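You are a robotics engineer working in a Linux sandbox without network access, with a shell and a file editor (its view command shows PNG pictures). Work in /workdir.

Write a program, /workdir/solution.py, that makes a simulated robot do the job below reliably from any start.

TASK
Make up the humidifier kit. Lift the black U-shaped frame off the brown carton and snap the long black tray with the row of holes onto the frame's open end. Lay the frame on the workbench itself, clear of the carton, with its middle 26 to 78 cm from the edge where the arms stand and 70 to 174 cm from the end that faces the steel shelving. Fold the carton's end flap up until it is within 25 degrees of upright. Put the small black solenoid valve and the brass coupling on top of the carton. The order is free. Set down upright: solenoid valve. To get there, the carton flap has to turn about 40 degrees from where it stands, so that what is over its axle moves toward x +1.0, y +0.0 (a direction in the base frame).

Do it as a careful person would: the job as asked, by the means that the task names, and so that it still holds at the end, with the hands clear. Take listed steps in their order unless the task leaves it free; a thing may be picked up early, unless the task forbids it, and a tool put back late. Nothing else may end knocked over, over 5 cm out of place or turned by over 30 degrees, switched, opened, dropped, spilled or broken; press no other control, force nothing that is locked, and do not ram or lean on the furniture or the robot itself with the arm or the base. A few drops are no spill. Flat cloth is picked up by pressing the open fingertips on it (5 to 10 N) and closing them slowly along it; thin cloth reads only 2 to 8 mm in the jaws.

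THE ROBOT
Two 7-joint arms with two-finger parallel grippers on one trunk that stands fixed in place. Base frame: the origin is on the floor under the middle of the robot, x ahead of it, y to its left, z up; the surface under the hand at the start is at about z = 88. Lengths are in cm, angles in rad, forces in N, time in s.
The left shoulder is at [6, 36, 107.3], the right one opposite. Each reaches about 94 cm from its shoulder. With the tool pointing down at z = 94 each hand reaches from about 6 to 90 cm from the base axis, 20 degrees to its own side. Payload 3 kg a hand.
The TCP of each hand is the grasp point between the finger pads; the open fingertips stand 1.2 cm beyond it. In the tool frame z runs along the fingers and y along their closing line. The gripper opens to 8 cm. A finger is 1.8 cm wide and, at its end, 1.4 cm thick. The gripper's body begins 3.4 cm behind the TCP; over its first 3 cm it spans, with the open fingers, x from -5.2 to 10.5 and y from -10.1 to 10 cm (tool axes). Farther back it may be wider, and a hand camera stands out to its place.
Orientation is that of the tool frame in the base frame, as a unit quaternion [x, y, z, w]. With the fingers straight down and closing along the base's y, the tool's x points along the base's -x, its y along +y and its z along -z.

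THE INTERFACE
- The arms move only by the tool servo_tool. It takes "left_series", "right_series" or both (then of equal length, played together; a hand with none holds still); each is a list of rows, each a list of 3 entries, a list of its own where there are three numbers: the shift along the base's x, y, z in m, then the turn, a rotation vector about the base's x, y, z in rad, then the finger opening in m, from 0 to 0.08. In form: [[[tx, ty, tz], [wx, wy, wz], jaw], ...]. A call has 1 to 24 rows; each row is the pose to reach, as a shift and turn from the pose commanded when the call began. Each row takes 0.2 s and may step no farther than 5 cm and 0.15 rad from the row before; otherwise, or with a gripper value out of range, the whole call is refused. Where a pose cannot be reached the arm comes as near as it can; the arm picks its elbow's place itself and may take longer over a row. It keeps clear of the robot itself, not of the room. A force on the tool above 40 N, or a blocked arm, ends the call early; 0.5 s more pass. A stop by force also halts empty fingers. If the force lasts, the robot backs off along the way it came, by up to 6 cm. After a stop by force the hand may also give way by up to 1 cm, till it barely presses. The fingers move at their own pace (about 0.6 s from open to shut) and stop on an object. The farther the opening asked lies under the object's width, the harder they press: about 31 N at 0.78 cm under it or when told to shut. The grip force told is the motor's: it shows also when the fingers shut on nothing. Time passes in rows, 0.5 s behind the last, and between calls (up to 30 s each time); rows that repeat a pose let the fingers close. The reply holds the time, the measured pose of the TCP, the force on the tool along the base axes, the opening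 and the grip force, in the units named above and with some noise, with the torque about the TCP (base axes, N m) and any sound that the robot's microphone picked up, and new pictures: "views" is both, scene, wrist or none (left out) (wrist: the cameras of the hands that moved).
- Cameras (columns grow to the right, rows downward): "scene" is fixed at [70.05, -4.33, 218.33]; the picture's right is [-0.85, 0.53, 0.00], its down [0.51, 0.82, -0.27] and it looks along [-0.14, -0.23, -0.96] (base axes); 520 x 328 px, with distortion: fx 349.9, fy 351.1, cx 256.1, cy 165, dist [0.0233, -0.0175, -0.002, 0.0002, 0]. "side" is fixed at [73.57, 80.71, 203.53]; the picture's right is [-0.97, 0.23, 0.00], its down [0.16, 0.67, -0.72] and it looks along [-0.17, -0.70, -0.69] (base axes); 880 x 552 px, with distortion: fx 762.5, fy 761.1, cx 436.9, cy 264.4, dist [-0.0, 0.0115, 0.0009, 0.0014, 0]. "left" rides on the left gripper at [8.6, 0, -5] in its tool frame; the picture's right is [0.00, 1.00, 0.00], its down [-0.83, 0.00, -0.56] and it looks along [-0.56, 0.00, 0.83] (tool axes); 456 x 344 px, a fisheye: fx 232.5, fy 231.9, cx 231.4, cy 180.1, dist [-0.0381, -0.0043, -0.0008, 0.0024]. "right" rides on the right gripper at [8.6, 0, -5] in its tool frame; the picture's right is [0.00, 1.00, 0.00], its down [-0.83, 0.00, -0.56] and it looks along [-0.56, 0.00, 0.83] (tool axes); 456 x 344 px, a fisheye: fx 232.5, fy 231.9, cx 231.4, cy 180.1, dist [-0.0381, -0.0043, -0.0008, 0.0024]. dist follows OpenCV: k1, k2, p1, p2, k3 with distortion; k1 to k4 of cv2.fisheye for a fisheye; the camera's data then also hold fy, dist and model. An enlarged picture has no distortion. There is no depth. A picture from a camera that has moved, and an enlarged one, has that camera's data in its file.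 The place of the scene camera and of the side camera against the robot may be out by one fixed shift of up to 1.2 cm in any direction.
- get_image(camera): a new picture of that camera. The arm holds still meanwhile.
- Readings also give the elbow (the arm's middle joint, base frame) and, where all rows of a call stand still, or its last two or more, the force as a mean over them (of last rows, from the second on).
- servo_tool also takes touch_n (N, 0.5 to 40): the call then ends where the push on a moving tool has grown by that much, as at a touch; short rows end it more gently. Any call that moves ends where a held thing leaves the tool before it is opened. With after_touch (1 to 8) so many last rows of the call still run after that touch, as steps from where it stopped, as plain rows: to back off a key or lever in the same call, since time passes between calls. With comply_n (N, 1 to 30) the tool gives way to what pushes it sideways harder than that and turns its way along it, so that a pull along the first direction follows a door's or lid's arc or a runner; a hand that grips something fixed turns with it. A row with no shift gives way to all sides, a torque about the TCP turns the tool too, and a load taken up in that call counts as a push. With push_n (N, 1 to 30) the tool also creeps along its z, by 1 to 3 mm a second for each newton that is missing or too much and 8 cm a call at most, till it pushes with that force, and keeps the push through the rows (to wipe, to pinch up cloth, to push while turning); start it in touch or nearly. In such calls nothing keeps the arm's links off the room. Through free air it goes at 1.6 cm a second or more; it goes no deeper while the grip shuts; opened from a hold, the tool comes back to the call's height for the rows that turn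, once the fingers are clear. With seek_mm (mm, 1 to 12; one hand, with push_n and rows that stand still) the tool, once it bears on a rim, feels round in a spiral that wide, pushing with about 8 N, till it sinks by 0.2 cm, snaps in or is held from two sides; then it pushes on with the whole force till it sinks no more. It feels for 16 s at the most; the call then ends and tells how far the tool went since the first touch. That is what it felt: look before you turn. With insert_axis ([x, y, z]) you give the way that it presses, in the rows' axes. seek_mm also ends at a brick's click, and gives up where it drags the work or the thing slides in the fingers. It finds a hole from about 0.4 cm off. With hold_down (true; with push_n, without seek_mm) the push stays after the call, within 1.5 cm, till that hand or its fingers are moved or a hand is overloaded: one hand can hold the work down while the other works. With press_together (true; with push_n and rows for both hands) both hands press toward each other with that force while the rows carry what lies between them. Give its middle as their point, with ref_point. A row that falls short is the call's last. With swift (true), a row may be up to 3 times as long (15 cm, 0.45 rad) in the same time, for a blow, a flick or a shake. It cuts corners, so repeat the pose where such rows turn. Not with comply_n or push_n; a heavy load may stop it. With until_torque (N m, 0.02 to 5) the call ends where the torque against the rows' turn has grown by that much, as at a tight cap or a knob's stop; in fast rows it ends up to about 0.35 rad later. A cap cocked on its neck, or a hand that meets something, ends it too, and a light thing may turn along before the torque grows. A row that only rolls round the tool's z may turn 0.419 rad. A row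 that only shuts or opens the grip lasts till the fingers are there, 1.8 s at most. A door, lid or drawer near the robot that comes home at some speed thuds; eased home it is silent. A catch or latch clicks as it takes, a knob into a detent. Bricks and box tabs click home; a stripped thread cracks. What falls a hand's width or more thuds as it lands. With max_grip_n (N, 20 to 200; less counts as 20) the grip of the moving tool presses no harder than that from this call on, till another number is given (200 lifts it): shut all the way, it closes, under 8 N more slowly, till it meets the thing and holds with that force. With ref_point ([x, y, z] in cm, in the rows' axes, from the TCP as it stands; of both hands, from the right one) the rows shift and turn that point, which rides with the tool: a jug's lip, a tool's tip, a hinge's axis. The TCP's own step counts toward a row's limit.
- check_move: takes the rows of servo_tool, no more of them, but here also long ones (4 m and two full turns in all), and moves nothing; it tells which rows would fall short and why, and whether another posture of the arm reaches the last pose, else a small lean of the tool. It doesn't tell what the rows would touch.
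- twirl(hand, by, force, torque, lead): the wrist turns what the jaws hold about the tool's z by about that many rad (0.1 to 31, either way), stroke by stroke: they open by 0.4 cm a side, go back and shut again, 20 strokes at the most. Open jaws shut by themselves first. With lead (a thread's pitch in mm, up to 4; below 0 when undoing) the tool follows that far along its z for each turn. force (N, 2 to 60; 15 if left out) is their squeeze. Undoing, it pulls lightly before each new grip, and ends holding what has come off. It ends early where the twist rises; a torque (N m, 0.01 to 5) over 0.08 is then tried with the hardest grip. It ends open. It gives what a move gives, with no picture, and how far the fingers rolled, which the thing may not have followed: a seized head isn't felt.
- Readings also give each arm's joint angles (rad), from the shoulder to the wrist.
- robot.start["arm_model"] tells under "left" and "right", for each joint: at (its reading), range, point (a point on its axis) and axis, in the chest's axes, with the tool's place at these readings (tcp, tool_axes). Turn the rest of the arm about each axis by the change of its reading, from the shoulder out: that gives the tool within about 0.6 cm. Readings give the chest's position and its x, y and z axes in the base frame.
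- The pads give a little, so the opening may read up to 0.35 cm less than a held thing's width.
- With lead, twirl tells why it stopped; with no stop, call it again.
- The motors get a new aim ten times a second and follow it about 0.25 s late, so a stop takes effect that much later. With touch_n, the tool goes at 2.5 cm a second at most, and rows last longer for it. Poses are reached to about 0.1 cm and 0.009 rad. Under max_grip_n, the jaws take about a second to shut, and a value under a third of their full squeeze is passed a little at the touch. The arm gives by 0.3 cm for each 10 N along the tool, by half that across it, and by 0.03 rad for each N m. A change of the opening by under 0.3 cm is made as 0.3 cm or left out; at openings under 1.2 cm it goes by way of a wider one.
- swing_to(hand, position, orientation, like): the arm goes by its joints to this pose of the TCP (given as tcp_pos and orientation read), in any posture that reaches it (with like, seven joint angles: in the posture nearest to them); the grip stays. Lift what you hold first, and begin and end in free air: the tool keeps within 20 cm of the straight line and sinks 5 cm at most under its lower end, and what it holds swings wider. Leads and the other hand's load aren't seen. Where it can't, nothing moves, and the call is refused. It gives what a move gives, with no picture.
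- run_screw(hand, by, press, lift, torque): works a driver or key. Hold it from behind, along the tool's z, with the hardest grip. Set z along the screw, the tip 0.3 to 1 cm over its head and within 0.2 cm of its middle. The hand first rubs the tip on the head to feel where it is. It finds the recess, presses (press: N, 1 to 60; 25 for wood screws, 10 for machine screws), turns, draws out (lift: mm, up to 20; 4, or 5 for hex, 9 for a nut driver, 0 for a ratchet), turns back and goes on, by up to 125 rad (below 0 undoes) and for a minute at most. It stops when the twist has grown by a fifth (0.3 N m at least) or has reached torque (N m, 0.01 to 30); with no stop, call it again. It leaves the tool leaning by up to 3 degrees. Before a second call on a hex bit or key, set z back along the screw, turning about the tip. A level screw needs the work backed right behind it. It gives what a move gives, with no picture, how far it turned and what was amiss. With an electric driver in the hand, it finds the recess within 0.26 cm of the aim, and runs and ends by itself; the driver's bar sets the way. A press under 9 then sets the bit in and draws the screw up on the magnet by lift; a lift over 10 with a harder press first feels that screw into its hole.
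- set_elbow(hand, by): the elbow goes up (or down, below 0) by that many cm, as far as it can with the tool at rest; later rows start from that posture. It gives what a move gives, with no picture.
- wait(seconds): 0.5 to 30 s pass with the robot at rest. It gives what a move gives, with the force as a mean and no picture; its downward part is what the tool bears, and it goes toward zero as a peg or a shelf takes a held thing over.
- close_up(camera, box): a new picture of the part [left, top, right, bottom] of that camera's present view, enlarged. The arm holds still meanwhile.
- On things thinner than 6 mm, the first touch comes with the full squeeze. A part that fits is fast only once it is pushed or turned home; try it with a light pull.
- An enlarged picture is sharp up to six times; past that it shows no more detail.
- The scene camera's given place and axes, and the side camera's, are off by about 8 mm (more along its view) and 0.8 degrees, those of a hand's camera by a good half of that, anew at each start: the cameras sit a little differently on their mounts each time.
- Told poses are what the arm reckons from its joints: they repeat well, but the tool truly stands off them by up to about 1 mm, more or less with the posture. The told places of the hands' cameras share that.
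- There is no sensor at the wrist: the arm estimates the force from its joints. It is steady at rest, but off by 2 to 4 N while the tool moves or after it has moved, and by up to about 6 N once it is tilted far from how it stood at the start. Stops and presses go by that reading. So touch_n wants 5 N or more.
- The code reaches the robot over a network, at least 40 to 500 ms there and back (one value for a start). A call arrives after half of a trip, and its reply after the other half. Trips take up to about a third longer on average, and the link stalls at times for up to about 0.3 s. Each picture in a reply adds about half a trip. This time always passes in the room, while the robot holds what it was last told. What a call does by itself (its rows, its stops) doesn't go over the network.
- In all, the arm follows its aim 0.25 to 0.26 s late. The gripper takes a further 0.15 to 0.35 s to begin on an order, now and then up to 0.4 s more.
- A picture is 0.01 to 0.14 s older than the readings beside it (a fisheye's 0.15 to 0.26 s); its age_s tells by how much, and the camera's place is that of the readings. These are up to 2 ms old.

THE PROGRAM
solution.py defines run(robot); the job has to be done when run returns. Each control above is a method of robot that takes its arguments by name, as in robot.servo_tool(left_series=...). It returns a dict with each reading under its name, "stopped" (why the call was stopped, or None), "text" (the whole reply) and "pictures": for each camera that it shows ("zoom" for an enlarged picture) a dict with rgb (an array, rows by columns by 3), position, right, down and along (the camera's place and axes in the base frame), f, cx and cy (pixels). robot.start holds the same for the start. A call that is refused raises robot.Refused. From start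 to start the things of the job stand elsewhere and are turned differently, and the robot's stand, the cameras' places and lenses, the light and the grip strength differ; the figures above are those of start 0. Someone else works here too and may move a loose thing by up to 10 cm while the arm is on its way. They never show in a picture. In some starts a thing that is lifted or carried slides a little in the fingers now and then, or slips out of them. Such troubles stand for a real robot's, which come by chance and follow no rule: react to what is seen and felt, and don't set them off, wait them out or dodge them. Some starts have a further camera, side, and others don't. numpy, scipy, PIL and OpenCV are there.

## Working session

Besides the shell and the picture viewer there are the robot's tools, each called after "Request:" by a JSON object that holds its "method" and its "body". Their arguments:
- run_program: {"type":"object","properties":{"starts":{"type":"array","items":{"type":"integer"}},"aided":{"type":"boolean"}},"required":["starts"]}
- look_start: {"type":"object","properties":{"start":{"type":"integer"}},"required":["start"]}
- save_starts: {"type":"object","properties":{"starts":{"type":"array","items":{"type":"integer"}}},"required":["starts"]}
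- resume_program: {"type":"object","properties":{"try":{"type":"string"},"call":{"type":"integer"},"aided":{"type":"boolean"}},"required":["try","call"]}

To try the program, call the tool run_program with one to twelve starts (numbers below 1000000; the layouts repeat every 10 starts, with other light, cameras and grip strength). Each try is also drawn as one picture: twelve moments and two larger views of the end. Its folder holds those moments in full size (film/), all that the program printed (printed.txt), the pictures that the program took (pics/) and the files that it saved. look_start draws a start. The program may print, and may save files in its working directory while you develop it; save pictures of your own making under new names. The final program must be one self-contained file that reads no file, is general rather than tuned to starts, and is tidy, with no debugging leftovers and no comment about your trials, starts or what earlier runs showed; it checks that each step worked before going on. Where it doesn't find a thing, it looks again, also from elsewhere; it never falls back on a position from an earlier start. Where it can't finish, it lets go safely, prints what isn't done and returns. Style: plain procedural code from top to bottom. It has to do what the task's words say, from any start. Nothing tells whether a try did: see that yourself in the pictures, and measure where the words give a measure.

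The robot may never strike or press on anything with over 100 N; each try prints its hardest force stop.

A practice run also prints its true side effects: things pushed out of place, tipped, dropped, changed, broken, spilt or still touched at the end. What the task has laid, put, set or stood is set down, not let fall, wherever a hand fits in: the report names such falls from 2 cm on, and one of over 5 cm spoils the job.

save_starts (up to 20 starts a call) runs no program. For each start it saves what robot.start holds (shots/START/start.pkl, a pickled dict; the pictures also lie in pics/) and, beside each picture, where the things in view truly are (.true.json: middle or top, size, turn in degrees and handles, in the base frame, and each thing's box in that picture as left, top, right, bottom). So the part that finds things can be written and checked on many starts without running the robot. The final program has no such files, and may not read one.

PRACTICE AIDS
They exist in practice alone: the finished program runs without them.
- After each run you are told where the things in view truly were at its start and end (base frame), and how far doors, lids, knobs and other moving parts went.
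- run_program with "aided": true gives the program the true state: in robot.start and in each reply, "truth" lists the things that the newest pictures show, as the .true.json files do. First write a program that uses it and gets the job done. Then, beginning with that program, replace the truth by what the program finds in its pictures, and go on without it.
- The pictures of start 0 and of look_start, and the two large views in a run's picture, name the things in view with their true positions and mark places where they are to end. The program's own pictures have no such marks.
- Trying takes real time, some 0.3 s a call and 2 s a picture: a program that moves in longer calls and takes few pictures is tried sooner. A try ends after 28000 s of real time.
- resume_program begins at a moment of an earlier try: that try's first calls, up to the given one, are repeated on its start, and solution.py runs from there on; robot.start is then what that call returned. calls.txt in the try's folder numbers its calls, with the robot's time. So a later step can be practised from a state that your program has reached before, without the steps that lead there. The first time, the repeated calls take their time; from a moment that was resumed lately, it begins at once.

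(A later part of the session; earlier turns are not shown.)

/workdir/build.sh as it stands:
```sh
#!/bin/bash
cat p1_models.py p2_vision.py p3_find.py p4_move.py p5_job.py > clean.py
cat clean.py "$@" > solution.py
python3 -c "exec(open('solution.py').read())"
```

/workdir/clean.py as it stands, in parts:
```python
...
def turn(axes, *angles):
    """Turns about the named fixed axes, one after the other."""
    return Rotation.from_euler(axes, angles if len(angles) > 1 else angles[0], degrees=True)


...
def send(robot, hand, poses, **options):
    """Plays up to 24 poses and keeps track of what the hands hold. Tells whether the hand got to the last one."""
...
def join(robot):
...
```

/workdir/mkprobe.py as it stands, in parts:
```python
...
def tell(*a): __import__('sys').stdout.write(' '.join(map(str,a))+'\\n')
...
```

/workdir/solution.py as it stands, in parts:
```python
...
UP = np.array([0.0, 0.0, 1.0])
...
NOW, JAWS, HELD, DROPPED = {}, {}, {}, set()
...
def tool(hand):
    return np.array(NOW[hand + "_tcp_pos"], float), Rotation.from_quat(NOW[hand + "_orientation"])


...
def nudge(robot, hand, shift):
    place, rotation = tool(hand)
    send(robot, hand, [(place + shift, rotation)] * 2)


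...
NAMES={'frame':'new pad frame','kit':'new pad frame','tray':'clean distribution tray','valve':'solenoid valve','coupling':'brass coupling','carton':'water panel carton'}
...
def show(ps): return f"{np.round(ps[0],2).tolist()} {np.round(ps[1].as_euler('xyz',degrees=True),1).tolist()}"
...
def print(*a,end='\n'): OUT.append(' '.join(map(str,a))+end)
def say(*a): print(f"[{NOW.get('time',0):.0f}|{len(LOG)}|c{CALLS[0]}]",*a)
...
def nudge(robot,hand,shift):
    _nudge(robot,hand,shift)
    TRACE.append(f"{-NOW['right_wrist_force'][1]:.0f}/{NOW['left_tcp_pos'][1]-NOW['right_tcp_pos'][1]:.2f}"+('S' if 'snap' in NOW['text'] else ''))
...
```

View /workdir/runs/041_start64/film.png

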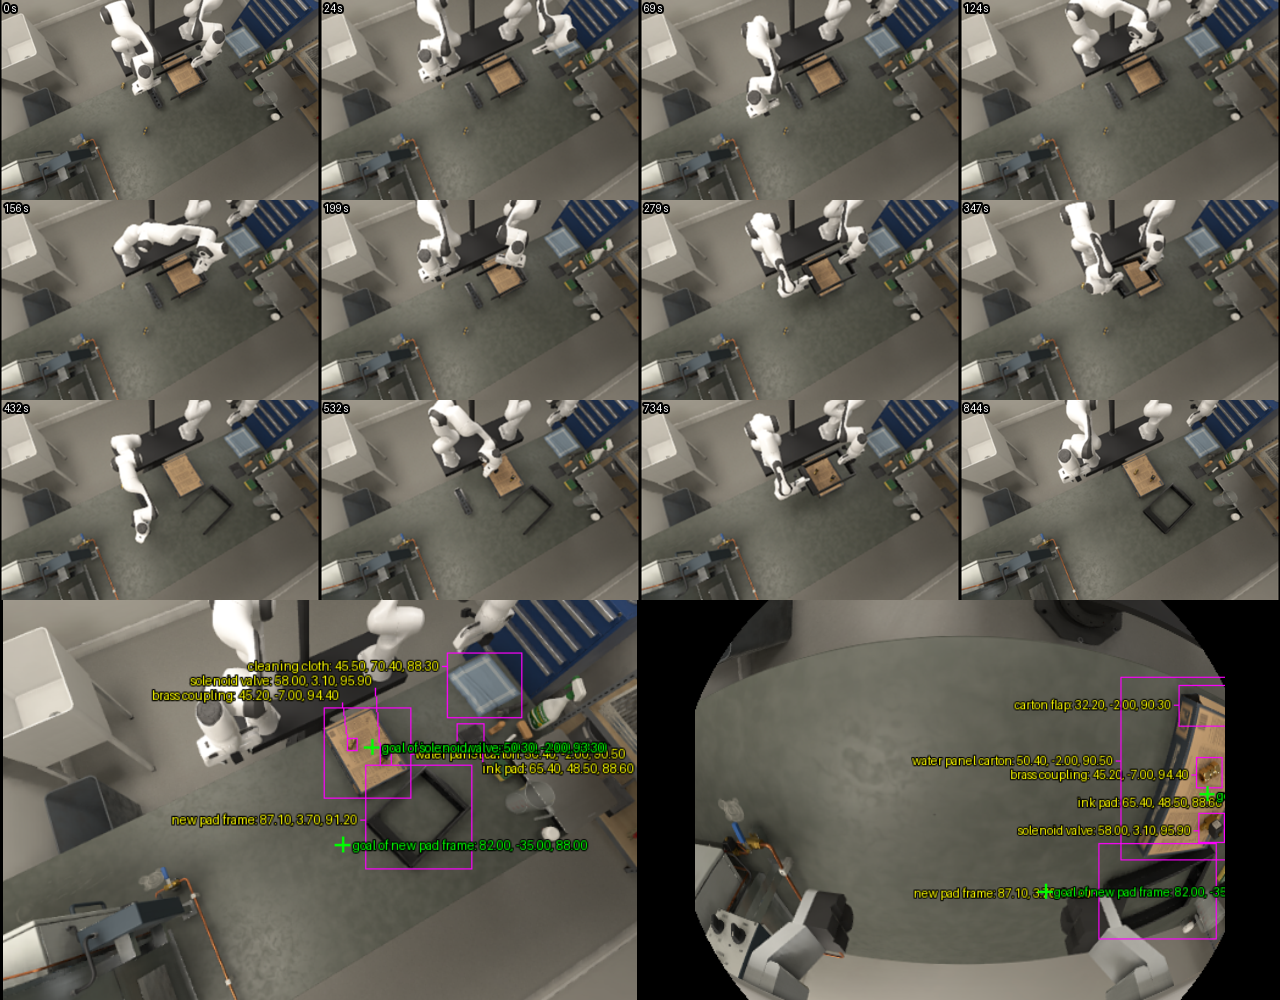

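```bash
cd /workdir && cat > e17.py <<'E'
def both(robot,w):
    NOW.update(robot.get_image(camera='right'))
    t=NOW['truth'];t={o['name']:o for o in (t['things'] if isinstance(t,dict) else t)}
    f=lambda o:o and (o['centre'],o['yaw'],o['tilt'])
    from PIL import Image
    Image.fromarray(NOW['pictures']['right']['rgb']).save(f'p_{w}.png')
    say(w,'F',np.round(NOW['right_wrist_force']).tolist(),'T',NOW['right_torque'],'R',show(tool('right')),'L',show(tool('left')),'w',NOW['right_width'],NOW['left_width'],'tray',f(t.get(NAMES['tray'])),'frame',f(t.get(NAMES['frame'])),'snap' in NOW['text'])
def probe(robot):
    inward=np.array([0,1.,0]);inward=tool('right')[1].apply(UP)
    both(robot,'a')
    sep=lambda:NOW['left_tcp_pos'][1]-NOW['right_tcp_pos'][1]
    for k in range(22):
        s=sep();nudge(robot,'right',0.25*inward);sn='snap' in NOW['text'];f=-NOW['right_wrist_force'][1]
        if k>=5: both(robot,k)
        if sn or s-sep()>.6 or f>33: say('end',sn);break
    NOW.update(robot.get_image(camera='left'))
    from PIL import Image
    Image.fromarray(NOW['pictures']['left']['rgb']).save('p_left.png')
E
python3 - <<'E'
import re
s=open('/workdir/mkprobe.py').read()
if 'EXTRA' not in s: print('ok')
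E
sed -n 156,163p runs/041_start64/calls.txt; python3 mkprobe.py 041_start64 27 e17.py; cat >> solution.py <<'E'
_restore=restore
def restore(robot):
    _restore(robot);JAWS.update(left=0,right=0)
E
```

```text
ok
156 258.5 s servo_tool
157 259.5 s servo_tool
158 260.4 s servo_tool
159 261.4 s servo_tool
160 262.3 s servo_tool
161 263.4 s servo_tool
162 264.8 s servo_tool
163 266.0 s servo_tool
```

Request:
{"method": "resume_program", "body": {"try": "041_start64", "call": 160, "aided": true}}

```text
start 64: the program ran to its end; ended at 283 s after 25 calls; force stops 0; side effects: water tray tipped; pad frame is still touched; water tray is still touched; picture: runs/042_start64/film.png
truly, at the start (base frame, cm): new pad frame middle [53.0, -4.8, 95.8], turned 180.0 degrees; grey workbench top [82.0, -35.0, 88.0], turned -90.0 degrees; carton flap middle [31.1, -2.0, 89.7], turned to 45.0 degrees (shut 0.0, open 170.0); brass coupling middle [32.8, -55.9, 89.4], turned 145.0 degrees; water panel carton middle [50.1, -2.0, 90.5], turned 0.0 degrees; solenoid valve middle [79.4, -55.5, 90.9], turned -49.0 degrees; clean distribution tray middle [55.0, -35.0, 90.5], turned 0.0 degrees; tuck tongue middle [30.1, -2.0, 91.9], turned to -0.0 degrees (shut 0.0, open 95.0)
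truly, at the end (base frame, cm): new pad frame middle [53.3, -0.6, 105.6], turned 179.0 degrees; grey workbench top [82.0, -35.0, 88.0], turned -90.0 degrees; carton flap middle [32.2, -2.0, 90.3], turned to 18.5 degrees (shut 0.0, open 170.0); brass coupling middle [32.8, -55.9, 89.4], turned 145.0 degrees; water panel carton middle [50.4, -2.0, 90.5], turned 0.0 degrees; solenoid valve middle [79.4, -55.5, 90.9], turned -49.0 degrees; clean distribution tray middle [52.9, -17.3, 105.7], turned 3.0 degrees; tuck tongue middle [32.3, -2.0, 92.7], turned to 0.3 degrees (shut 0.0, open 95.0); ink pad middle [65.4, 48.5, 88.6], turned -90.0 degrees; ink pad lid middle [72.8, 48.5, 88.2], turned to 180.0 degrees (shut 0.0, open 180.0)
truly, parts that move: carton flap turns from 0 (shut) to 170 (open) degrees: 45 at the start, 18.5 to 45 on the way, 18.5 at the end; tuck tongue turns from 0 (shut) to 95 (open) degrees: -0 at the start, -0 to 0.3 on the way, 0.3 at the end; ink pad lid turns from 0 (shut) to 180 (open) degrees: 180 at the start, 180 to 180 on the way, 180 at the end; parcel scale tare button slides from 0 (shut) to 2 (open) mm: -0 at the start, -0 to -0 on the way, -0 at the end; power switch turns from 0 (shut) to 70 (open) degrees: 0 at the start, 0 to 0 on the way, 0 at the end; humidity dial turns from 0 (shut) to 270 (open) degrees: 0 at the start, 0 to 0 on the way, 0 at the end
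```

```bash
cd /workdir && cut -c1-330 runs/042_start64/log.txt | head -40
```

```text
[262|0|c1] a F [-1.0, -0.0, 0.0] T [-0.12, -0.15, -0.22] R [52.97, -20.68, 105.75] [90.7, -0.3, 179.3] L [53.24, 16.24, 107.73] [-179.9, 0.1, 179.9] w 4.5 3.01 tray ([52.9, -20.2, 105.8], 0.0, 90) frame ([53.3, -1.0, 105.6], 179.0, 90) False
[270|0|c8] 5 F [-0.0, -2.0, -0.0] T [0.05, -0.23, -0.18] R [52.96, -19.26, 105.69] [90.7, -0.3, 179.3] L [53.24, 16.25, 107.74] [-179.9, 0.1, 179.9] w 4.5 3.01 tray ([52.9, -18.8, 105.7], 0.0, 90) frame ([53.3, -1.0, 105.6], 179.0, 90) False
[271|0|c10] 6 F [0.0, -4.0, -2.0] T [0.4, -0.05, -0.35] R [52.96, -19.05, 105.73] [90.7, -0.3, 179.2] L [53.23, 16.32, 107.73] [-179.9, 0.1, 179.9] w 4.5 3.01 tray ([52.9, -18.6, 105.8], -1.0, 90) frame ([53.3, -0.9, 105.6], 179.0, 90) False
[273|0|c12] 7 F [-1.0, -8.0, -1.0] T [0.65, 0.09, -0.63] R [52.97, -18.94, 105.7] [90.5, -0.3, 179.2] L [53.24, 16.43, 107.75] [-179.9, 0.1, 179.8] w 4.5 3.02 tray ([52.9, -18.5, 105.7], -1.0, 90) frame ([53.3, -0.8, 105.6], 179.0, 90) False
[274|0|c14] 8 F [-1.0, -6.0, -3.0] T [0.36, -0.25, -0.2] R [53.03, -18.84, 105.71] [90.5, -0.3, 179.2] L [53.25, 16.53, 107.75] [-179.8, 0.1, 179.8] w 4.5 3.02 tray ([53.0, -18.4, 105.7], -1.0, 90) frame ([53.4, -0.7, 105.6], 179.0, 90) False
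[276|0|c16] 9 F [0.0, -10.0, -2.0] T [0.29, -0.16, -0.02] R [52.97, -18.71, 105.69] [90.3, -0.2, 179.1] L [53.29, 16.62, 107.73] [-179.8, 0.1, 179.7] w 4.5 3.02 tray ([52.9, -18.2, 105.7], -1.0, 90) frame ([53.4, -0.6, 105.6], 179.0, 90) False
[278|0|c18] 10 F [0.0, -16.0, -2.0] T [0.29, -0.19, -0.14] R [53.03, -18.6, 105.73] [90.3, -0.2, 179.1] L [53.3, 16.73, 107.73] [-179.8, 0.0, 179.8] w 4.5 3.02 tray ([53.0, -18.1, 105.8], -1.0, 90) frame ([53.4, -0.5, 105.6], 179.0, 90) False
[279|0|c20] 11 F [-0.0, -18.0, -2.0] T [0.38, -0.12, -0.13] R [53.05, -18.48, 105.67] [90.3, -0.2, 179.1] L [53.32, 16.84, 107.71] [-179.9, 0.0, 179.8] w 4.5 3.02 tray ([53.0, -18.0, 105.7], -1.0, 90) frame ([53.4, -0.4, 105.5], 179.0, 90) False
[281|0|c22] 12 F [-1.0, -19.0, -2.0] T [0.41, -0.2, -0.16] R [53.07, -18.37, 105.65] [90.3, -0.2, 179.1] L [53.32, 16.96, 107.71] [180.0, 0.0, 179.8] w 4.5 3.02 tray ([53.0, -17.9, 105.7], -1.0, 90) frame ([53.4, -0.3, 105.5], 179.0, 90) False
[282|0|c24] 13 F [-1.0, -12.0, -3.0] T [0.41, -0.34, 0.2] R [52.93, -17.71, 105.73] [90.6, -0.3, 179.5] L [53.29, 16.64, 107.75] [-179.9, 0.1, 179.7] w 4.5 3.02 tray ([52.9, -17.3, 105.7], 3.0, 90) frame ([53.3, -0.6, 105.6], 179.0, 90) False
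[282|0|c24] end False
[282|0|c25] real 58
```

```bash
cd /workdir && python3 -c "
from PIL import Image
import numpy as np
ims=[Image.open(f'runs/042_start64/p_{k}.png') for k in (12,13,'left')]
g=lambda im:Image.fromarray((255*(np.asarray(im)/255.)**.55).astype('uint8')).resize((684,516),Image.BICUBIC)
o=Image.new('RGB',(1368,1032))
for i,im in enumerate(ims):o.paste(g(im),((i%2)*684,(i//2)*516))
o.save('v/jump.png')"
```

```text
(no output)
```

View /workdir/v/jump.png

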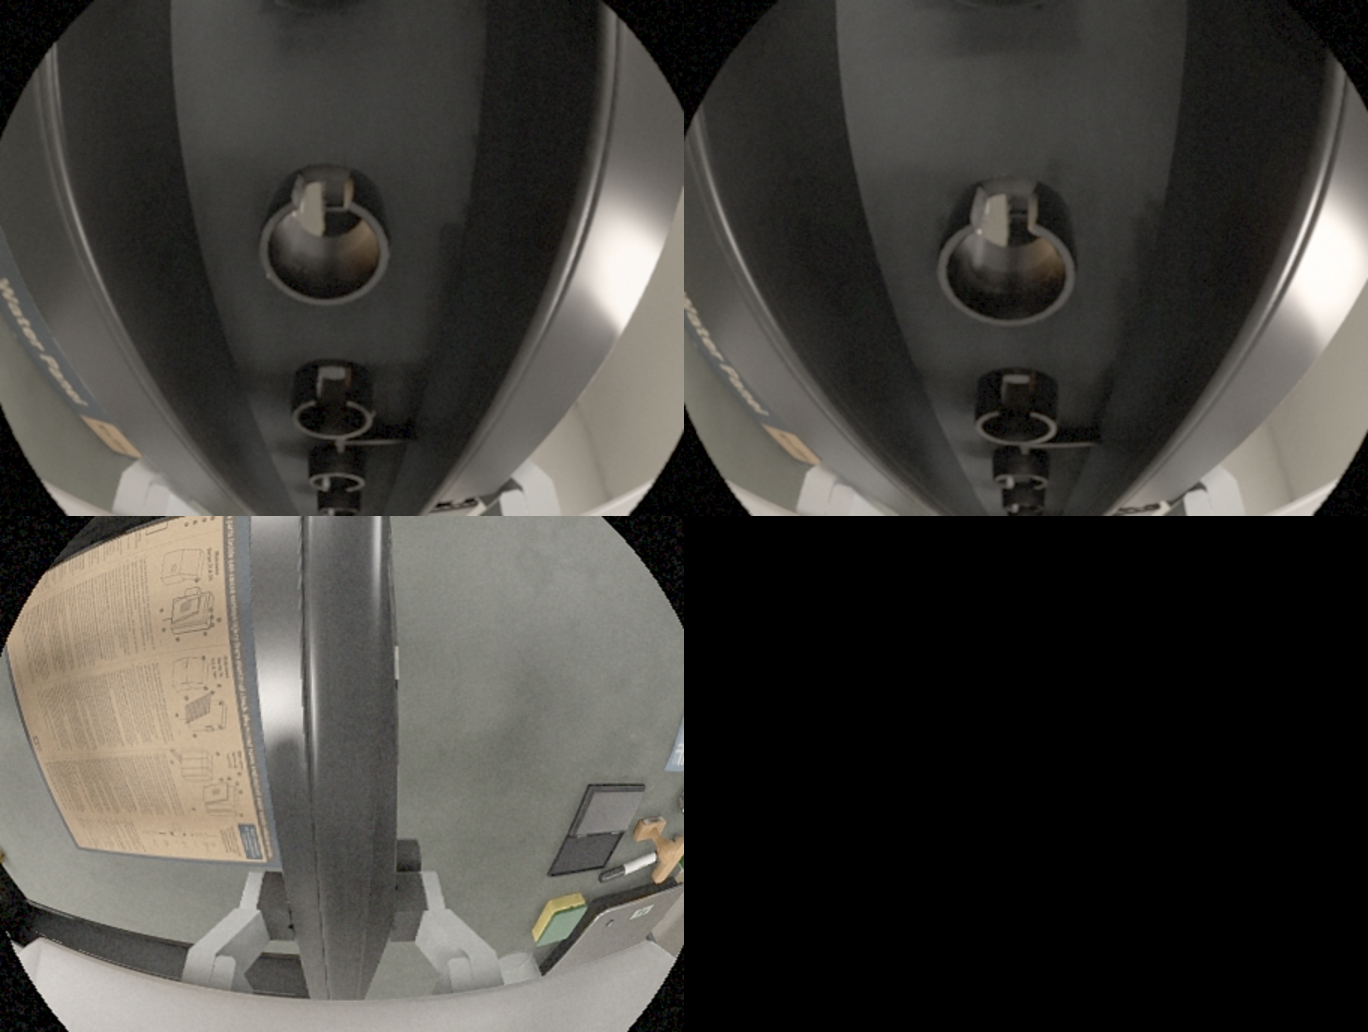

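```bash
cd /workdir && cat > e18.py <<'E'
def probe(robot):
    JAWS.update(left=0,right=0)
    p,r=tool('right');send(robot,'right',[(p+D,turn('xyz',*A)*r)]*3)
    inward=tool('right')[1].apply(UP);out=[]
    sep=lambda:NOW['left_tcp_pos'][1]-NOW['right_tcp_pos'][1]
    for k in range(22):
        s=sep();nudge(robot,'right',0.25*inward);sn='snap' in NOW['text'];f=-NOW['right_wrist_force'][1]
        if k>=5: out.append(f"{f:.0f}/{sep():.2f}/{NOW['right_tcp_pos'][0]-NOW['left_tcp_pos'][0]:.2f}/{NOW['right_tcp_pos'][2]-NOW['left_tcp_pos'][2]:.2f}")
        if sn or s-sep()>.6 or f>33: break
    tell(D,A,sn,' '.join(out))
E
v(){ cp e18.py e18v.py; echo "D,A=$1,$2" >> e18v.py; python3 mkprobe.py 041_start64 27 e18v.py; }; declare -f v > v.sh; v "(.2,0,0)" "(0,0,0)"
```

```text
(no output)
```

Request:
{"method": "resume_program", "body": {"try": "041_start64", "call": 160}}

```text
start 64: the program ran to its end; ended at 280 s after 15 calls; force stops 0; side effects: pad frame is still touched; water tray is still touched; picture: runs/043_start64/film.png
truly, at the start (base frame, cm): new pad frame middle [53.0, -4.8, 95.8], turned 180.0 degrees; grey workbench top [82.0, -35.0, 88.0], turned -90.0 degrees; carton flap middle [31.1, -2.0, 89.7], turned to 45.0 degrees (shut 0.0, open 170.0); brass coupling middle [32.8, -55.9, 89.4], turned 145.0 degrees; water panel carton middle [50.1, -2.0, 90.5], turned 0.0 degrees; solenoid valve middle [79.4, -55.5, 90.9], turned -49.0 degrees; clean distribution tray middle [55.0, -35.0, 90.5], turned 0.0 degrees; tuck tongue middle [30.1, -2.0, 91.9], turned to -0.0 degrees (shut 0.0, open 95.0)
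truly, at the end (base frame, cm): new pad frame middle [53.4, -0.2, 105.6], turned 179.0 degrees; grey workbench top [82.0, -35.0, 88.0], turned -90.0 degrees; brass coupling middle [32.8, -55.9, 89.4], turned 145.0 degrees; water panel carton middle [50.4, -2.0, 90.5], turned 0.0 degrees; solenoid valve middle [79.4, -55.5, 90.9], turned -49.0 degrees; clean distribution tray middle [53.2, -17.7, 105.7], turned -1.0 degrees; tuck tongue middle [32.3, -2.0, 92.7], turned to 0.3 degrees (shut 0.0, open 95.0); ink pad middle [65.4, 48.5, 88.6], turned -90.0 degrees; ink pad lid middle [72.8, 48.5, 88.2], turned to 180.0 degrees (shut 0.0, open 180.0)
truly, parts that move: carton flap turns from 0 (shut) to 170 (open) degrees: 45 at the start, 45 to 45 on the way, 45 at the end; tuck tongue turns from 0 (shut) to 95 (open) degrees: -0 at the start, -0 to 0.3 on the way, 0.3 at the end; ink pad lid turns from 0 (shut) to 180 (open) degrees: 180 at the start, 180 to 180 on the way, 180 at the end
(0.2, 0, 0) (0, 0, 0) True 1/35.50/-0.11/-1.95 3/35.36/-0.10/-2.01 8/35.36/-0.07/-2.03 7/35.38/-0.09/-2.03 13/35.37/-0.05/-2.04 17/35.33/-0.05/-2.06 16/35.33/-0.06/-2.05 19/35.36/-0.07/-2.04 21/35.24/-0.04/-2.08
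```

```bash
cd /workdir && . ./v.sh; v "(-.2,0,0)" "(0,0,0)"
```

```text
(no output)
```

Request:
{"method": "resume_program", "body": {"try": "041_start64", "call": 160}}

```text
start 64: the program ran to its end; ended at 281 s after 16 calls; force stops 0; side effects: water tray tipped; pad frame is still touched; water tray is still touched; picture: runs/044_start64/film.png
truly, at the start (base frame, cm): new pad frame middle [53.0, -4.8, 95.8], turned 180.0 degrees; grey workbench top [82.0, -35.0, 88.0], turned -90.0 degrees; carton flap middle [31.1, -2.0, 89.7], turned to 45.0 degrees (shut 0.0, open 170.0); brass coupling middle [32.8, -55.9, 89.4], turned 145.0 degrees; water panel carton middle [50.1, -2.0, 90.5], turned 0.0 degrees; solenoid valve middle [79.4, -55.5, 90.9], turned -49.0 degrees; clean distribution tray middle [55.0, -35.0, 90.5], turned 0.0 degrees; tuck tongue middle [30.1, -2.0, 91.9], turned to -0.0 degrees (shut 0.0, open 95.0)
truly, at the end (base frame, cm): new pad frame middle [53.2, -0.5, 105.6], turned 179.0 degrees; grey workbench top [82.0, -35.0, 88.0], turned -90.0 degrees; brass coupling middle [32.8, -55.9, 89.4], turned 145.0 degrees; water panel carton middle [50.4, -2.0, 90.5], turned 0.0 degrees; solenoid valve middle [79.4, -55.5, 90.9], turned -49.0 degrees; clean distribution tray middle [52.8, -17.2, 105.7], turned 2.0 degrees; tuck tongue middle [32.3, -2.0, 92.7], turned to 0.3 degrees (shut 0.0, open 95.0); ink pad middle [65.4, 48.5, 88.6], turned -90.0 degrees; ink pad lid middle [72.8, 48.5, 88.2], turned to 180.0 degrees (shut 0.0, open 180.0)
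truly, parts that move: carton flap turns from 0 (shut) to 170 (open) degrees: 45 at the start, 45 to 45 on the way, 45 at the end; tuck tongue turns from 0 (shut) to 95 (open) degrees: -0 at the start, -0 to 0.3 on the way, 0.3 at the end; ink pad lid turns from 0 (shut) to 180 (open) degrees: 180 at the start, 180 to 180 on the way, 180 at the end
(-0.2, 0, 0) (0, 0, 0) False 1/35.54/-0.44/-2.04 3/35.38/-0.40/-2.06 7/35.33/-0.38/-2.07 10/35.33/-0.41/-2.08 13/35.36/-0.39/-2.05 12/35.33/-0.37/-2.06 15/35.37/-0.42/-2.00 19/35.30/-0.41/-2.03 21/35.31/-0.42/-2.09 13/34.35/-0.46/-2.08
```

```bash
cd /workdir && . ./v.sh; v "(0,0,-.2)" "(0,0,0)"
```

```text
(no output)
```

Request:
{"method": "resume_program", "body": {"try": "041_start64", "call": 160}}

```text
start 64: the program ran to its end; ended at 289 s after 23 calls; force stops 0; side effects: water tray tipped; pad frame is still touched; water tray is still touched; picture: runs/045_start64/film.png
truly, at the start (base frame, cm): new pad frame middle [53.0, -4.8, 95.8], turned 180.0 degrees; grey workbench top [82.0, -35.0, 88.0], turned -90.0 degrees; carton flap middle [31.1, -2.0, 89.7], turned to 45.0 degrees (shut 0.0, open 170.0); brass coupling middle [32.8, -55.9, 89.4], turned 145.0 degrees; water panel carton middle [50.1, -2.0, 90.5], turned 0.0 degrees; solenoid valve middle [79.4, -55.5, 90.9], turned -49.0 degrees; clean distribution tray middle [55.0, -35.0, 90.5], turned 0.0 degrees; tuck tongue middle [30.1, -2.0, 91.9], turned to -0.0 degrees (shut 0.0, open 95.0)
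truly, at the end (base frame, cm): new pad frame middle [53.5, 0.2, 105.5], turned 180.0 degrees; grey workbench top [82.0, -35.0, 88.0], turned -90.0 degrees; brass coupling middle [32.8, -55.9, 89.4], turned 145.0 degrees; water panel carton middle [50.4, -2.0, 90.5], turned 0.0 degrees; solenoid valve middle [79.4, -55.5, 90.9], turned -49.0 degrees; clean distribution tray middle [53.2, -16.4, 105.5], turned 3.0 degrees; tuck tongue middle [32.3, -2.0, 92.7], turned to 0.3 degrees (shut 0.0, open 95.0); ink pad middle [65.4, 48.5, 88.6], turned -90.0 degrees; ink pad lid middle [72.8, 48.5, 88.2], turned to 180.0 degrees (shut 0.0, open 180.0)
truly, parts that move: carton flap turns from 0 (shut) to 170 (open) degrees: 45 at the start, 45 to 45 on the way, 45 at the end; tuck tongue turns from 0 (shut) to 95 (open) degrees: -0 at the start, -0 to 0.3 on the way, 0.3 at the end; ink pad lid turns from 0 (shut) to 180 (open) degrees: 180 at the start, 180 to 180 on the way, 180 at the end
(0, 0, -0.2) (0, 0, 0) False 1/35.46/-0.27/-2.25 0/35.19/-0.32/-2.26 2/35.05/-0.34/-2.18 4/34.95/-0.35/-2.24 4/34.76/-0.35/-2.25 6/34.66/-0.30/-2.25 10/34.66/-0.34/-2.26 12/34.63/-0.32/-2.20 15/34.65/-0.32/-2.24 18/34.64/-0.32/-2.19 20/34.63/-0.29/-2.19 23/34.61/-0.24/-2.22 25/34.60/-0.26/-2.21 26/34.58/-0.24/-2.22 30/34.55/-0.21/-2.24 28/34.26/-0.14/-2.27 33/34.25/-0.16/-2.29
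```

```bash
cd /workdir && . ./v.sh; v "(0,0,0)" "(0,0,0)"
```

```text
(no output)
```

Request:
{"method": "resume_program", "body": {"try": "041_start64", "call": 160}}

```text
start 64: the program ran to its end; ended at 281 s after 16 calls; force stops 0; side effects: water tray tipped; pad frame is still touched; water tray is still touched; picture: runs/046_start64/film.png
truly, at the start (base frame, cm): new pad frame middle [53.0, -4.8, 95.8], turned 180.0 degrees; grey workbench top [82.0, -35.0, 88.0], turned -90.0 degrees; carton flap middle [31.1, -2.0, 89.7], turned to 45.0 degrees (shut 0.0, open 170.0); brass coupling middle [32.8, -55.9, 89.4], turned 145.0 degrees; water panel carton middle [50.1, -2.0, 90.5], turned 0.0 degrees; solenoid valve middle [79.4, -55.5, 90.9], turned -49.0 degrees; clean distribution tray middle [55.0, -35.0, 90.5], turned 0.0 degrees; tuck tongue middle [30.1, -2.0, 91.9], turned to -0.0 degrees (shut 0.0, open 95.0)
truly, at the end (base frame, cm): new pad frame middle [53.3, -0.5, 105.6], turned 179.0 degrees; grey workbench top [82.0, -35.0, 88.0], turned -90.0 degrees; brass coupling middle [32.8, -55.9, 89.4], turned 145.0 degrees; water panel carton middle [50.4, -2.0, 90.5], turned 0.0 degrees; solenoid valve middle [79.4, -55.5, 90.9], turned -49.0 degrees; clean distribution tray middle [53.0, -17.2, 105.7], turned 3.0 degrees; tuck tongue middle [32.3, -2.0, 92.7], turned to 0.3 degrees (shut 0.0, open 95.0); ink pad middle [65.4, 48.5, 88.6], turned -90.0 degrees; ink pad lid middle [72.8, 48.5, 88.2], turned to 180.0 degrees (shut 0.0, open 180.0)
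truly, parts that move: carton flap turns from 0 (shut) to 170 (open) degrees: 45 at the start, 45 to 45 on the way, 45 at the end; tuck tongue turns from 0 (shut) to 95 (open) degrees: -0 at the start, -0 to 0.3 on the way, 0.3 at the end; ink pad lid turns from 0 (shut) to 180 (open) degrees: 180 at the start, 180 to 180 on the way, 180 at the end
(0, 0, 0) (0, 0, 0) False 1/35.47/-0.30/-2.02 4/35.37/-0.26/-2.05 7/35.36/-0.27/-2.10 7/35.35/-0.24/-2.01 9/35.35/-0.26/-2.04 14/35.34/-0.29/-2.07 18/35.33/-0.28/-2.04 20/35.33/-0.29/-2.05 21/35.27/-0.21/-2.03 13/34.32/-0.33/-2.05
```

```bash
cd /workdir && cat > e19.py <<'E'
def probe(robot):
    JAWS.update(left=0,right=0)
    p,r=tool('right');L=tool('left');J=np.array(NOW['left_joint angles'])
    for ax,ds in ((0,(0,.2,.4,.6,.8,1,1.2,.8,.4,0,-.2,-.4,-.6,-.8,-.4,.2)),(2,(.2,.4,.6,.2,0,-.2,-.4,-.6,-.8,0))):
      for d in ds:
        send(robot,'right',[(p+np.eye(3)[ax]*d+(.2*(ax==2),0,0),r)]*3)
        l=tool('left');say(ax,d,'R',np.round(tool('right')[0]-p,2).tolist(),'L',np.round(l[0]-L[0],2).tolist(),np.round((l[1]*L[1].inv()).as_rotvec(degrees=True),2).tolist(),np.round((np.array(NOW['left_joint angles'])-J)*1000).astype(int).tolist(),NOW['left_torque'],NOW['left_width'])
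E
python3 mkprobe.py 041_start64 27 e19.py
```

```text
(no output)
```

Request:
{"method": "resume_program", "body": {"try": "041_start64", "call": 160}}

```text
start 64: the program ran to its end; ended at 297 s after 26 calls; force stops 0; side effects: water tray tipped; pad frame is still touched; water tray is still touched; picture: runs/047_start64/film.png
truly, at the start (base frame, cm): new pad frame middle [53.0, -4.8, 95.8], turned 180.0 degrees; grey workbench top [82.0, -35.0, 88.0], turned -90.0 degrees; carton flap middle [31.1, -2.0, 89.7], turned to 45.0 degrees (shut 0.0, open 170.0); brass coupling middle [32.8, -55.9, 89.4], turned 145.0 degrees; water panel carton middle [50.1, -2.0, 90.5], turned 0.0 degrees; solenoid valve middle [79.4, -55.5, 90.9], turned -49.0 degrees; clean distribution tray middle [55.0, -35.0, 90.5], turned 0.0 degrees; tuck tongue middle [30.1, -2.0, 91.9], turned to -0.0 degrees (shut 0.0, open 95.0)
truly, at the end (base frame, cm): new pad frame middle [53.4, -1.0, 105.5], turned 180.0 degrees; grey workbench top [82.0, -35.0, 88.0], turned -90.0 degrees; brass coupling middle [32.8, -55.9, 89.4], turned 145.0 degrees; water panel carton middle [50.4, -2.0, 90.5], turned 0.0 degrees; solenoid valve middle [79.4, -55.5, 90.9], turned -49.0 degrees; clean distribution tray middle [53.2, -20.2, 105.7], turned 0.0 degrees; tuck tongue middle [32.3, -2.0, 92.7], turned to 0.3 degrees (shut 0.0, open 95.0); ink pad middle [65.4, 48.5, 88.6], turned -90.0 degrees; ink pad lid middle [72.8, 48.5, 88.2], turned to 180.0 degrees (shut 0.0, open 180.0)
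truly, parts that move: carton flap turns from 0 (shut) to 170 (open) degrees: 45 at the start, 45 to 45 on the way, 45 at the end; tuck tongue turns from 0 (shut) to 95 (open) degrees: -0 at the start, -0 to 0.3 on the way, 0.3 at the end; ink pad lid turns from 0 (shut) to 180 (open) degrees: 180 at the start, 180 to 180 on the way, 180 at the end
```

```bash
cd /workdir && cut -d']' -f2- runs/047_start64/log.txt | head -40
```

```text
 0 0 R [-0.04, -0.02, 0.0] L [0.0, 0.01, 0.01] [0.0, -0.0, -0.11] [0, 0, 0, 0, 0, 0, 0] [0.19, 0.15, 0.07] 3.01
 0 0.2 R [0.17, -0.05, -0.03] L [0.0, 0.01, 0.01] [0.0, 0.0, 0.0] [0, 0, 0, 0, 0, 0, 0] [0.2, 0.18, 0.08] 3.01
 0 0.4 R [0.4, 0.03, 0.0] L [0.0, 0.01, 0.01] [0.0, 0.0, 0.0] [0, 0, 0, 0, 0, 0, 0] [0.19, 0.19, 0.09] 3.01
 0 0.6 R [0.63, 0.01, 0.02] L [0.01, 0.01, 0.01] [-0.0, 0.0, 0.23] [0, 0, 0, 0, 2, 0, 4] [0.14, 0.15, 0.18] 3.01
 0 0.8 R [0.8, -0.01, -0.04] L [0.01, 0.01, 0.01] [-0.11, 0.0, 0.34] [0, 0, 0, 0, 2, -2, 7] [0.13, 0.03, 0.27] 3.01
 0 1 R [0.99, 0.01, 0.03] L [0.02, 0.02, 0.02] [-0.12, 0.0, 0.57] [0, 0, 0, 0, 2, -2, 9] [0.15, 0.17, 0.35] 3.01
 0 1.2 R [1.19, 0.02, 0.02] L [0.03, 0.01, 0.02] [-0.12, 0.0, 0.69] [0, 0, 0, 0, 2, -2, 13] [0.04, 0.16, 0.38] 3.01
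 0 0.8 R [0.83, -0.08, -0.05] L [0.0, 0.01, 0.01] [-0.0, 0.0, 0.23] [0, 0, 0, -1, 0, 0, 4] [0.12, 0.24, 0.04] 3.01
 0 0.4 R [0.41, 0.04, 0.03] L [0.0, 0.02, 0.01] [0.0, 0.0, 0.0] [0, 0, 0, 0, 0, 0, 0] [0.12, 0.29, -0.13] 3.01
 0 0 R [-0.01, 0.0, 0.01] L [-0.01, 0.01, 0.01] [0.0, -0.0, -0.34] [0, 0, -1, 0, 2, 0, -5] [0.1, 0.29, -0.21] 3.01
 0 -0.2 R [-0.2, -0.01, 0.0] L [-0.04, 0.01, 0.03] [-0.23, -0.11, -0.23] [0, -3, -1, 4, 3, -3, -5] [0.24, 0.27, -0.35] 3.01
 0 -0.4 R [-0.37, 0.02, -0.03] L [-0.05, 0.01, 0.03] [-0.23, -0.11, -0.34] [0, -3, -1, 4, 3, -3, -7] [0.12, 0.43, -0.61] 3.02
 0 -0.6 R [-0.63, 0.03, 0.04] L [-0.07, -0.03, 0.08] [-0.11, -0.0, -0.57] [2, -1, 0, 0, 2, 0, -8] [-0.03, 0.29, -0.54] 3.02
 0 -0.8 R [-0.73, 0.0, -0.04] L [-0.07, -0.03, 0.06] [0.0, -0.0, -0.57] [2, -1, 0, 0, 0, 0, -8] [0.03, 0.24, -0.55] 3.02
 0 -0.4 R [-0.48, -0.03, 0.01] L [-0.05, 0.0, 0.07] [0.0, -0.0, -0.23] [0, -1, 0, 0, 0, 0, -1] [0.09, 0.15, -0.53] 3.02
 0 0.2 R [0.19, 0.0, -0.01] L [-0.05, 0.05, -0.03] [0.11, -0.11, 0.11] [0, -1, 0, 4, -2, -5, 4] [0.16, 0.05, -0.02] 3.02
 2 0.2 R [0.22, -0.02, 0.23] L [-0.04, 0.04, 0.01] [-0.23, -0.23, -0.0] [0, -3, 0, 6, 3, -7, 0] [0.01, 0.09, 0.01] 3.02
 2 0.4 R [0.22, -0.02, 0.41] L [-0.03, 0.01, 0.07] [-0.23, -0.11, -0.0] [0, -3, -1, 4, 5, -5, -3] [-0.24, 0.1, -0.09] 3.02
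 2 0.6 R [0.14, 0.04, 0.57] L [-0.03, 0.02, 0.06] [-0.23, -0.11, -0.11] [0, -3, -1, 4, 5, -3, -3] [-0.14, 0.12, -0.07] 3.01
 2 0.2 R [0.23, -0.01, 0.2] L [-0.02, 0.02, 0.04] [0.11, -0.23, 0.0] [0, -3, 0, 4, -4, -3, 6] [0.11, 0.12, 0.05] 3.01
 2 0 R [0.26, 0.0, 0.01] L [-0.02, 0.02, 0.03] [0.34, -0.23, 0.0] [0, -1, 2, 2, -5, -2, 6] [0.19, 0.14, -0.02] 3.01
 2 -0.2 R [0.19, 0.0, -0.21] L [-0.03, 0.02, 0.03] [0.34, -0.23, 0.0] [0, -1, 2, 2, -5, -2, 6] [0.16, 0.25, 0.02] 3.01
 2 -0.4 R [0.2, 0.0, -0.4] L [-0.03, 0.02, 0.03] [0.34, -0.23, 0.0] [0, -1, 2, 2, -5, -2, 6] [0.15, 0.15, 0.02] 3.01
 2 -0.6 R [0.2, 0.0, -0.58] L [-0.05, 0.05, -0.02] [0.23, -0.23, -0.11] [0, -1, 0, 4, -4, -3, 4] [0.34, 0.28, 0.01] 3.01
 2 -0.8 R [0.12, 0.04, -0.81] L [-0.04, 0.0, -0.03] [0.11, -0.23, 0.11] [0, -1, 2, 2, -2, -3, 6] [0.33, 0.13, -0.14] 3.02
 2 0 R [0.25, -0.02, -0.03] L [0.0, 0.0, 0.07] [-0.0, -0.23, 0.34] [0, -1, 0, 0, 0, -3, 7] [0.04, 0.32, -0.04] 3.02
 real 73
```

```bash
cd /workdir && . ./v.sh; v "(.5,0,0)" "(0,0,0)"
```

```text
(no output)
```

Request:
{"method": "resume_program", "body": {"try": "041_start64", "call": 160}}

```text
start 64: the program ran to its end; ended at 279 s after 14 calls; force stops 0; side effects: pad frame is still touched; water tray is still touched; picture: runs/048_start64/film.png
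truly, at the start (base frame, cm): new pad frame middle [53.0, -4.8, 95.8], turned 180.0 degrees; grey workbench top [82.0, -35.0, 88.0], turned -90.0 degrees; carton flap middle [31.1, -2.0, 89.7], turned to 45.0 degrees (shut 0.0, open 170.0); brass coupling middle [32.8, -55.9, 89.4], turned 145.0 degrees; water panel carton middle [50.1, -2.0, 90.5], turned 0.0 degrees; solenoid valve middle [79.4, -55.5, 90.9], turned -49.0 degrees; clean distribution tray middle [55.0, -35.0, 90.5], turned 0.0 degrees; tuck tongue middle [30.1, -2.0, 91.9], turned to -0.0 degrees (shut 0.0, open 95.0)
truly, at the end (base frame, cm): new pad frame middle [53.5, -0.3, 105.6], turned 180.0 degrees; grey workbench top [82.0, -35.0, 88.0], turned -90.0 degrees; brass coupling middle [32.8, -55.9, 89.4], turned 145.0 degrees; water panel carton middle [50.4, -2.0, 90.5], turned 0.0 degrees; solenoid valve middle [79.4, -55.5, 90.9], turned -49.0 degrees; clean distribution tray middle [53.5, -17.8, 105.7], turned 0.0 degrees; tuck tongue middle [32.3, -2.0, 92.7], turned to 0.3 degrees (shut 0.0, open 95.0); ink pad middle [65.4, 48.5, 88.6], turned -90.0 degrees; ink pad lid middle [72.8, 48.5, 88.2], turned to 180.0 degrees (shut 0.0, open 180.0)
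truly, parts that move: carton flap turns from 0 (shut) to 170 (open) degrees: 45 at the start, 45 to 45 on the way, 45 at the end; tuck tongue turns from 0 (shut) to 95 (open) degrees: -0 at the start, -0 to 0.3 on the way, 0.3 at the end; ink pad lid turns from 0 (shut) to 180 (open) degrees: 180 at the start, 180 to 180 on the way, 180 at the end
(0.5, 0, 0) (0, 0, 0) True 0/35.51/0.21/-2.06 4/35.37/0.24/-2.05 7/35.38/0.20/-2.04 11/35.36/0.25/-2.02 9/35.36/0.21/-2.05 13/35.34/0.18/-2.02 16/35.34/0.19/-2.09 19/35.23/0.17/-2.04
```

```bash
cd /workdir && . ./v.sh; v "(.22,0,-.3)" "(0,0,0)"
```

```text
(no output)
```

Request:
{"method": "resume_program", "body": {"try": "041_start64", "call": 160}}

```text
start 64: the program ran to its end; ended at 280 s after 15 calls; force stops 0; side effects: pad frame is still touched; water tray is still touched; picture: runs/049_start64/film.png
truly, at the start (base frame, cm): new pad frame middle [53.0, -4.8, 95.8], turned 180.0 degrees; grey workbench top [82.0, -35.0, 88.0], turned -90.0 degrees; carton flap middle [31.1, -2.0, 89.7], turned to 45.0 degrees (shut 0.0, open 170.0); brass coupling middle [32.8, -55.9, 89.4], turned 145.0 degrees; water panel carton middle [50.1, -2.0, 90.5], turned 0.0 degrees; solenoid valve middle [79.4, -55.5, 90.9], turned -49.0 degrees; clean distribution tray middle [55.0, -35.0, 90.5], turned 0.0 degrees; tuck tongue middle [30.1, -2.0, 91.9], turned to -0.0 degrees (shut 0.0, open 95.0)
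truly, at the end (base frame, cm): new pad frame middle [53.4, -0.2, 105.4], turned 179.0 degrees; grey workbench top [82.0, -35.0, 88.0], turned -90.0 degrees; brass coupling middle [32.8, -55.9, 89.4], turned 145.0 degrees; water panel carton middle [50.4, -2.0, 90.5], turned 0.0 degrees; solenoid valve middle [79.4, -55.5, 90.9], turned -49.0 degrees; clean distribution tray middle [53.3, -17.7, 105.4], turned -1.0 degrees; tuck tongue middle [32.3, -2.0, 92.7], turned to 0.3 degrees (shut 0.0, open 95.0); ink pad middle [65.4, 48.5, 88.6], turned -90.0 degrees; ink pad lid middle [72.8, 48.5, 88.2], turned to 180.0 degrees (shut 0.0, open 180.0)
truly, parts that move: carton flap turns from 0 (shut) to 170 (open) degrees: 45 at the start, 45 to 45 on the way, 45 at the end; tuck tongue turns from 0 (shut) to 95 (open) degrees: -0 at the start, -0 to 0.3 on the way, 0.3 at the end; ink pad lid turns from 0 (shut) to 180 (open) degrees: 180 at the start, 180 to 180 on the way, 180 at the end
(0.22, 0, -0.3) (0, 0, 0) True 1/35.46/-0.05/-2.34 3/35.38/-0.03/-2.33 3/35.37/-0.07/-2.39 6/35.37/-0.05/-2.31 11/35.36/-0.07/-2.33 15/35.38/-0.04/-2.30 16/35.33/-0.03/-2.33 19/35.30/-0.03/-2.28 22/35.25/0.01/-2.34
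```

```bash
cd /workdir && . ./v.sh; v "(.22,0,.3)" "(0,0,0)"
```

```text
(no output)
```

Request:
{"method": "resume_program", "body": {"try": "041_start64", "call": 160}}

```text
start 64: the program ran to its end; ended at 287 s after 21 calls; force stops 0; side effects: water tray tipped; pad frame is still touched; water tray is still touched; picture: runs/050_start64/film.png
truly, at the start (base frame, cm): new pad frame middle [53.0, -4.8, 95.8], turned 180.0 degrees; grey workbench top [82.0, -35.0, 88.0], turned -90.0 degrees; carton flap middle [31.1, -2.0, 89.7], turned to 45.0 degrees (shut 0.0, open 170.0); brass coupling middle [32.8, -55.9, 89.4], turned 145.0 degrees; water panel carton middle [50.1, -2.0, 90.5], turned 0.0 degrees; solenoid valve middle [79.4, -55.5, 90.9], turned -49.0 degrees; clean distribution tray middle [55.0, -35.0, 90.5], turned 0.0 degrees; tuck tongue middle [30.1, -2.0, 91.9], turned to -0.0 degrees (shut 0.0, open 95.0)
truly, at the end (base frame, cm): new pad frame middle [53.6, 0.3, 105.6], turned 180.0 degrees; grey workbench top [82.0, -35.0, 88.0], turned -90.0 degrees; brass coupling middle [32.8, -55.9, 89.4], turned 145.0 degrees; water panel carton middle [50.4, -2.0, 90.5], turned 0.0 degrees; solenoid valve middle [79.4, -55.5, 90.9], turned -49.0 degrees; clean distribution tray middle [53.4, -17.0, 105.9], turned 1.0 degrees; tuck tongue middle [32.3, -2.0, 92.7], turned to 0.3 degrees (shut 0.0, open 95.0); ink pad middle [65.4, 48.5, 88.6], turned -90.0 degrees; ink pad lid middle [72.8, 48.5, 88.2], turned to 180.0 degrees (shut 0.0, open 180.0)
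truly, parts that move: carton flap turns from 0 (shut) to 170 (open) degrees: 45 at the start, 45 to 45 on the way, 45 at the end; tuck tongue turns from 0 (shut) to 95 (open) degrees: -0 at the start, -0 to 0.3 on the way, 0.3 at the end; ink pad lid turns from 0 (shut) to 180 (open) degrees: 180 at the start, 180 to 180 on the way, 180 at the end
(0.22, 0, 0.3) (0, 0, 0) False 1/35.47/-0.12/-1.69 3/35.37/-0.09/-1.73 8/35.38/-0.10/-1.70 5/35.40/-0.07/-1.72 13/35.36/-0.02/-1.73 10/35.02/-0.08/-1.76 14/35.01/-0.07/-1.76 16/35.02/-0.05/-1.77 19/35.02/-0.06/-1.74 22/34.99/-0.05/-1.74 24/35.00/-0.04/-1.71 28/35.00/-0.03/-1.74 30/34.99/-0.04/-1.76 32/34.99/-0.02/-1.80 35/34.97/0.02/-1.80
```

```bash
cd /workdir && cat > e19.py <<'E'
def probe(robot):
    JAWS.update(left=0,right=0)
    p,r=tool('right');L=tool('left');J=np.array(NOW['left_joint angles'])
    for ax,ds in ((0,(0,-.1,-.2,-.3,.1,.2,.3,.4,.5,.6,.7,.25)),(2,(.1,.2,.3,.4,0,-.1,-.2,-.3,-.4,-.5,-.6,0))):
      for d in ds:
        send(robot,'right',[(p+np.eye(3)[ax]*d+(.25*(ax==2),0,0),r)]*3)
        l=tool('left');say(ax,d,'R',np.round(tool('right')[0]-p,2).tolist(),'L',np.round(l[0]-L[0],2).tolist(),np.round((l[1]*L[1].inv()).as_rotvec(degrees=True),2).tolist(),np.round((np.array(NOW['left_joint angles'])-J)*1000).astype(int).tolist(),NOW['left_torque'],NOW['left_wrist_force'])
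E
python3 mkprobe.py 041_start64 27 e19.py
```

```text
(no output)
```

Request:
{"method": "resume_program", "body": {"try": "041_start64", "call": 160}}

```text
start 64: the program ran to its end; ended at 295 s after 24 calls; force stops 0; side effects: water tray tipped; pad frame is still touched; water tray is still touched; picture: runs/051_start64/film.png
truly, at the start (base frame, cm): new pad frame middle [53.0, -4.8, 95.8], turned 180.0 degrees; grey workbench top [82.0, -35.0, 88.0], turned -90.0 degrees; carton flap middle [31.1, -2.0, 89.7], turned to 45.0 degrees (shut 0.0, open 170.0); brass coupling middle [32.8, -55.9, 89.4], turned 145.0 degrees; water panel carton middle [50.1, -2.0, 90.5], turned 0.0 degrees; solenoid valve middle [79.4, -55.5, 90.9], turned -49.0 degrees; clean distribution tray middle [55.0, -35.0, 90.5], turned 0.0 degrees; tuck tongue middle [30.1, -2.0, 91.9], turned to -0.0 degrees (shut 0.0, open 95.0)
truly, at the end (base frame, cm): new pad frame middle [53.4, -1.0, 105.6], turned 180.0 degrees; grey workbench top [82.0, -35.0, 88.0], turned -90.0 degrees; brass coupling middle [32.8, -55.9, 89.4], turned 145.0 degrees; water panel carton middle [50.4, -2.0, 90.5], turned 0.0 degrees; solenoid valve middle [79.4, -55.5, 90.9], turned -49.0 degrees; clean distribution tray middle [53.2, -20.3, 105.7], turned 0.0 degrees; tuck tongue middle [32.3, -2.0, 92.7], turned to 0.3 degrees (shut 0.0, open 95.0); ink pad middle [65.4, 48.5, 88.6], turned -90.0 degrees; ink pad lid middle [72.8, 48.5, 88.2], turned to 180.0 degrees (shut 0.0, open 180.0)
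truly, parts that move: carton flap turns from 0 (shut) to 170 (open) degrees: 45 at the start, 45 to 45 on the way, 45 at the end; tuck tongue turns from 0 (shut) to 95 (open) degrees: -0 at the start, -0 to 0.3 on the way, 0.3 at the end; ink pad lid turns from 0 (shut) to 180 (open) degrees: 180 at the start, 180 to 180 on the way, 180 at the end
```

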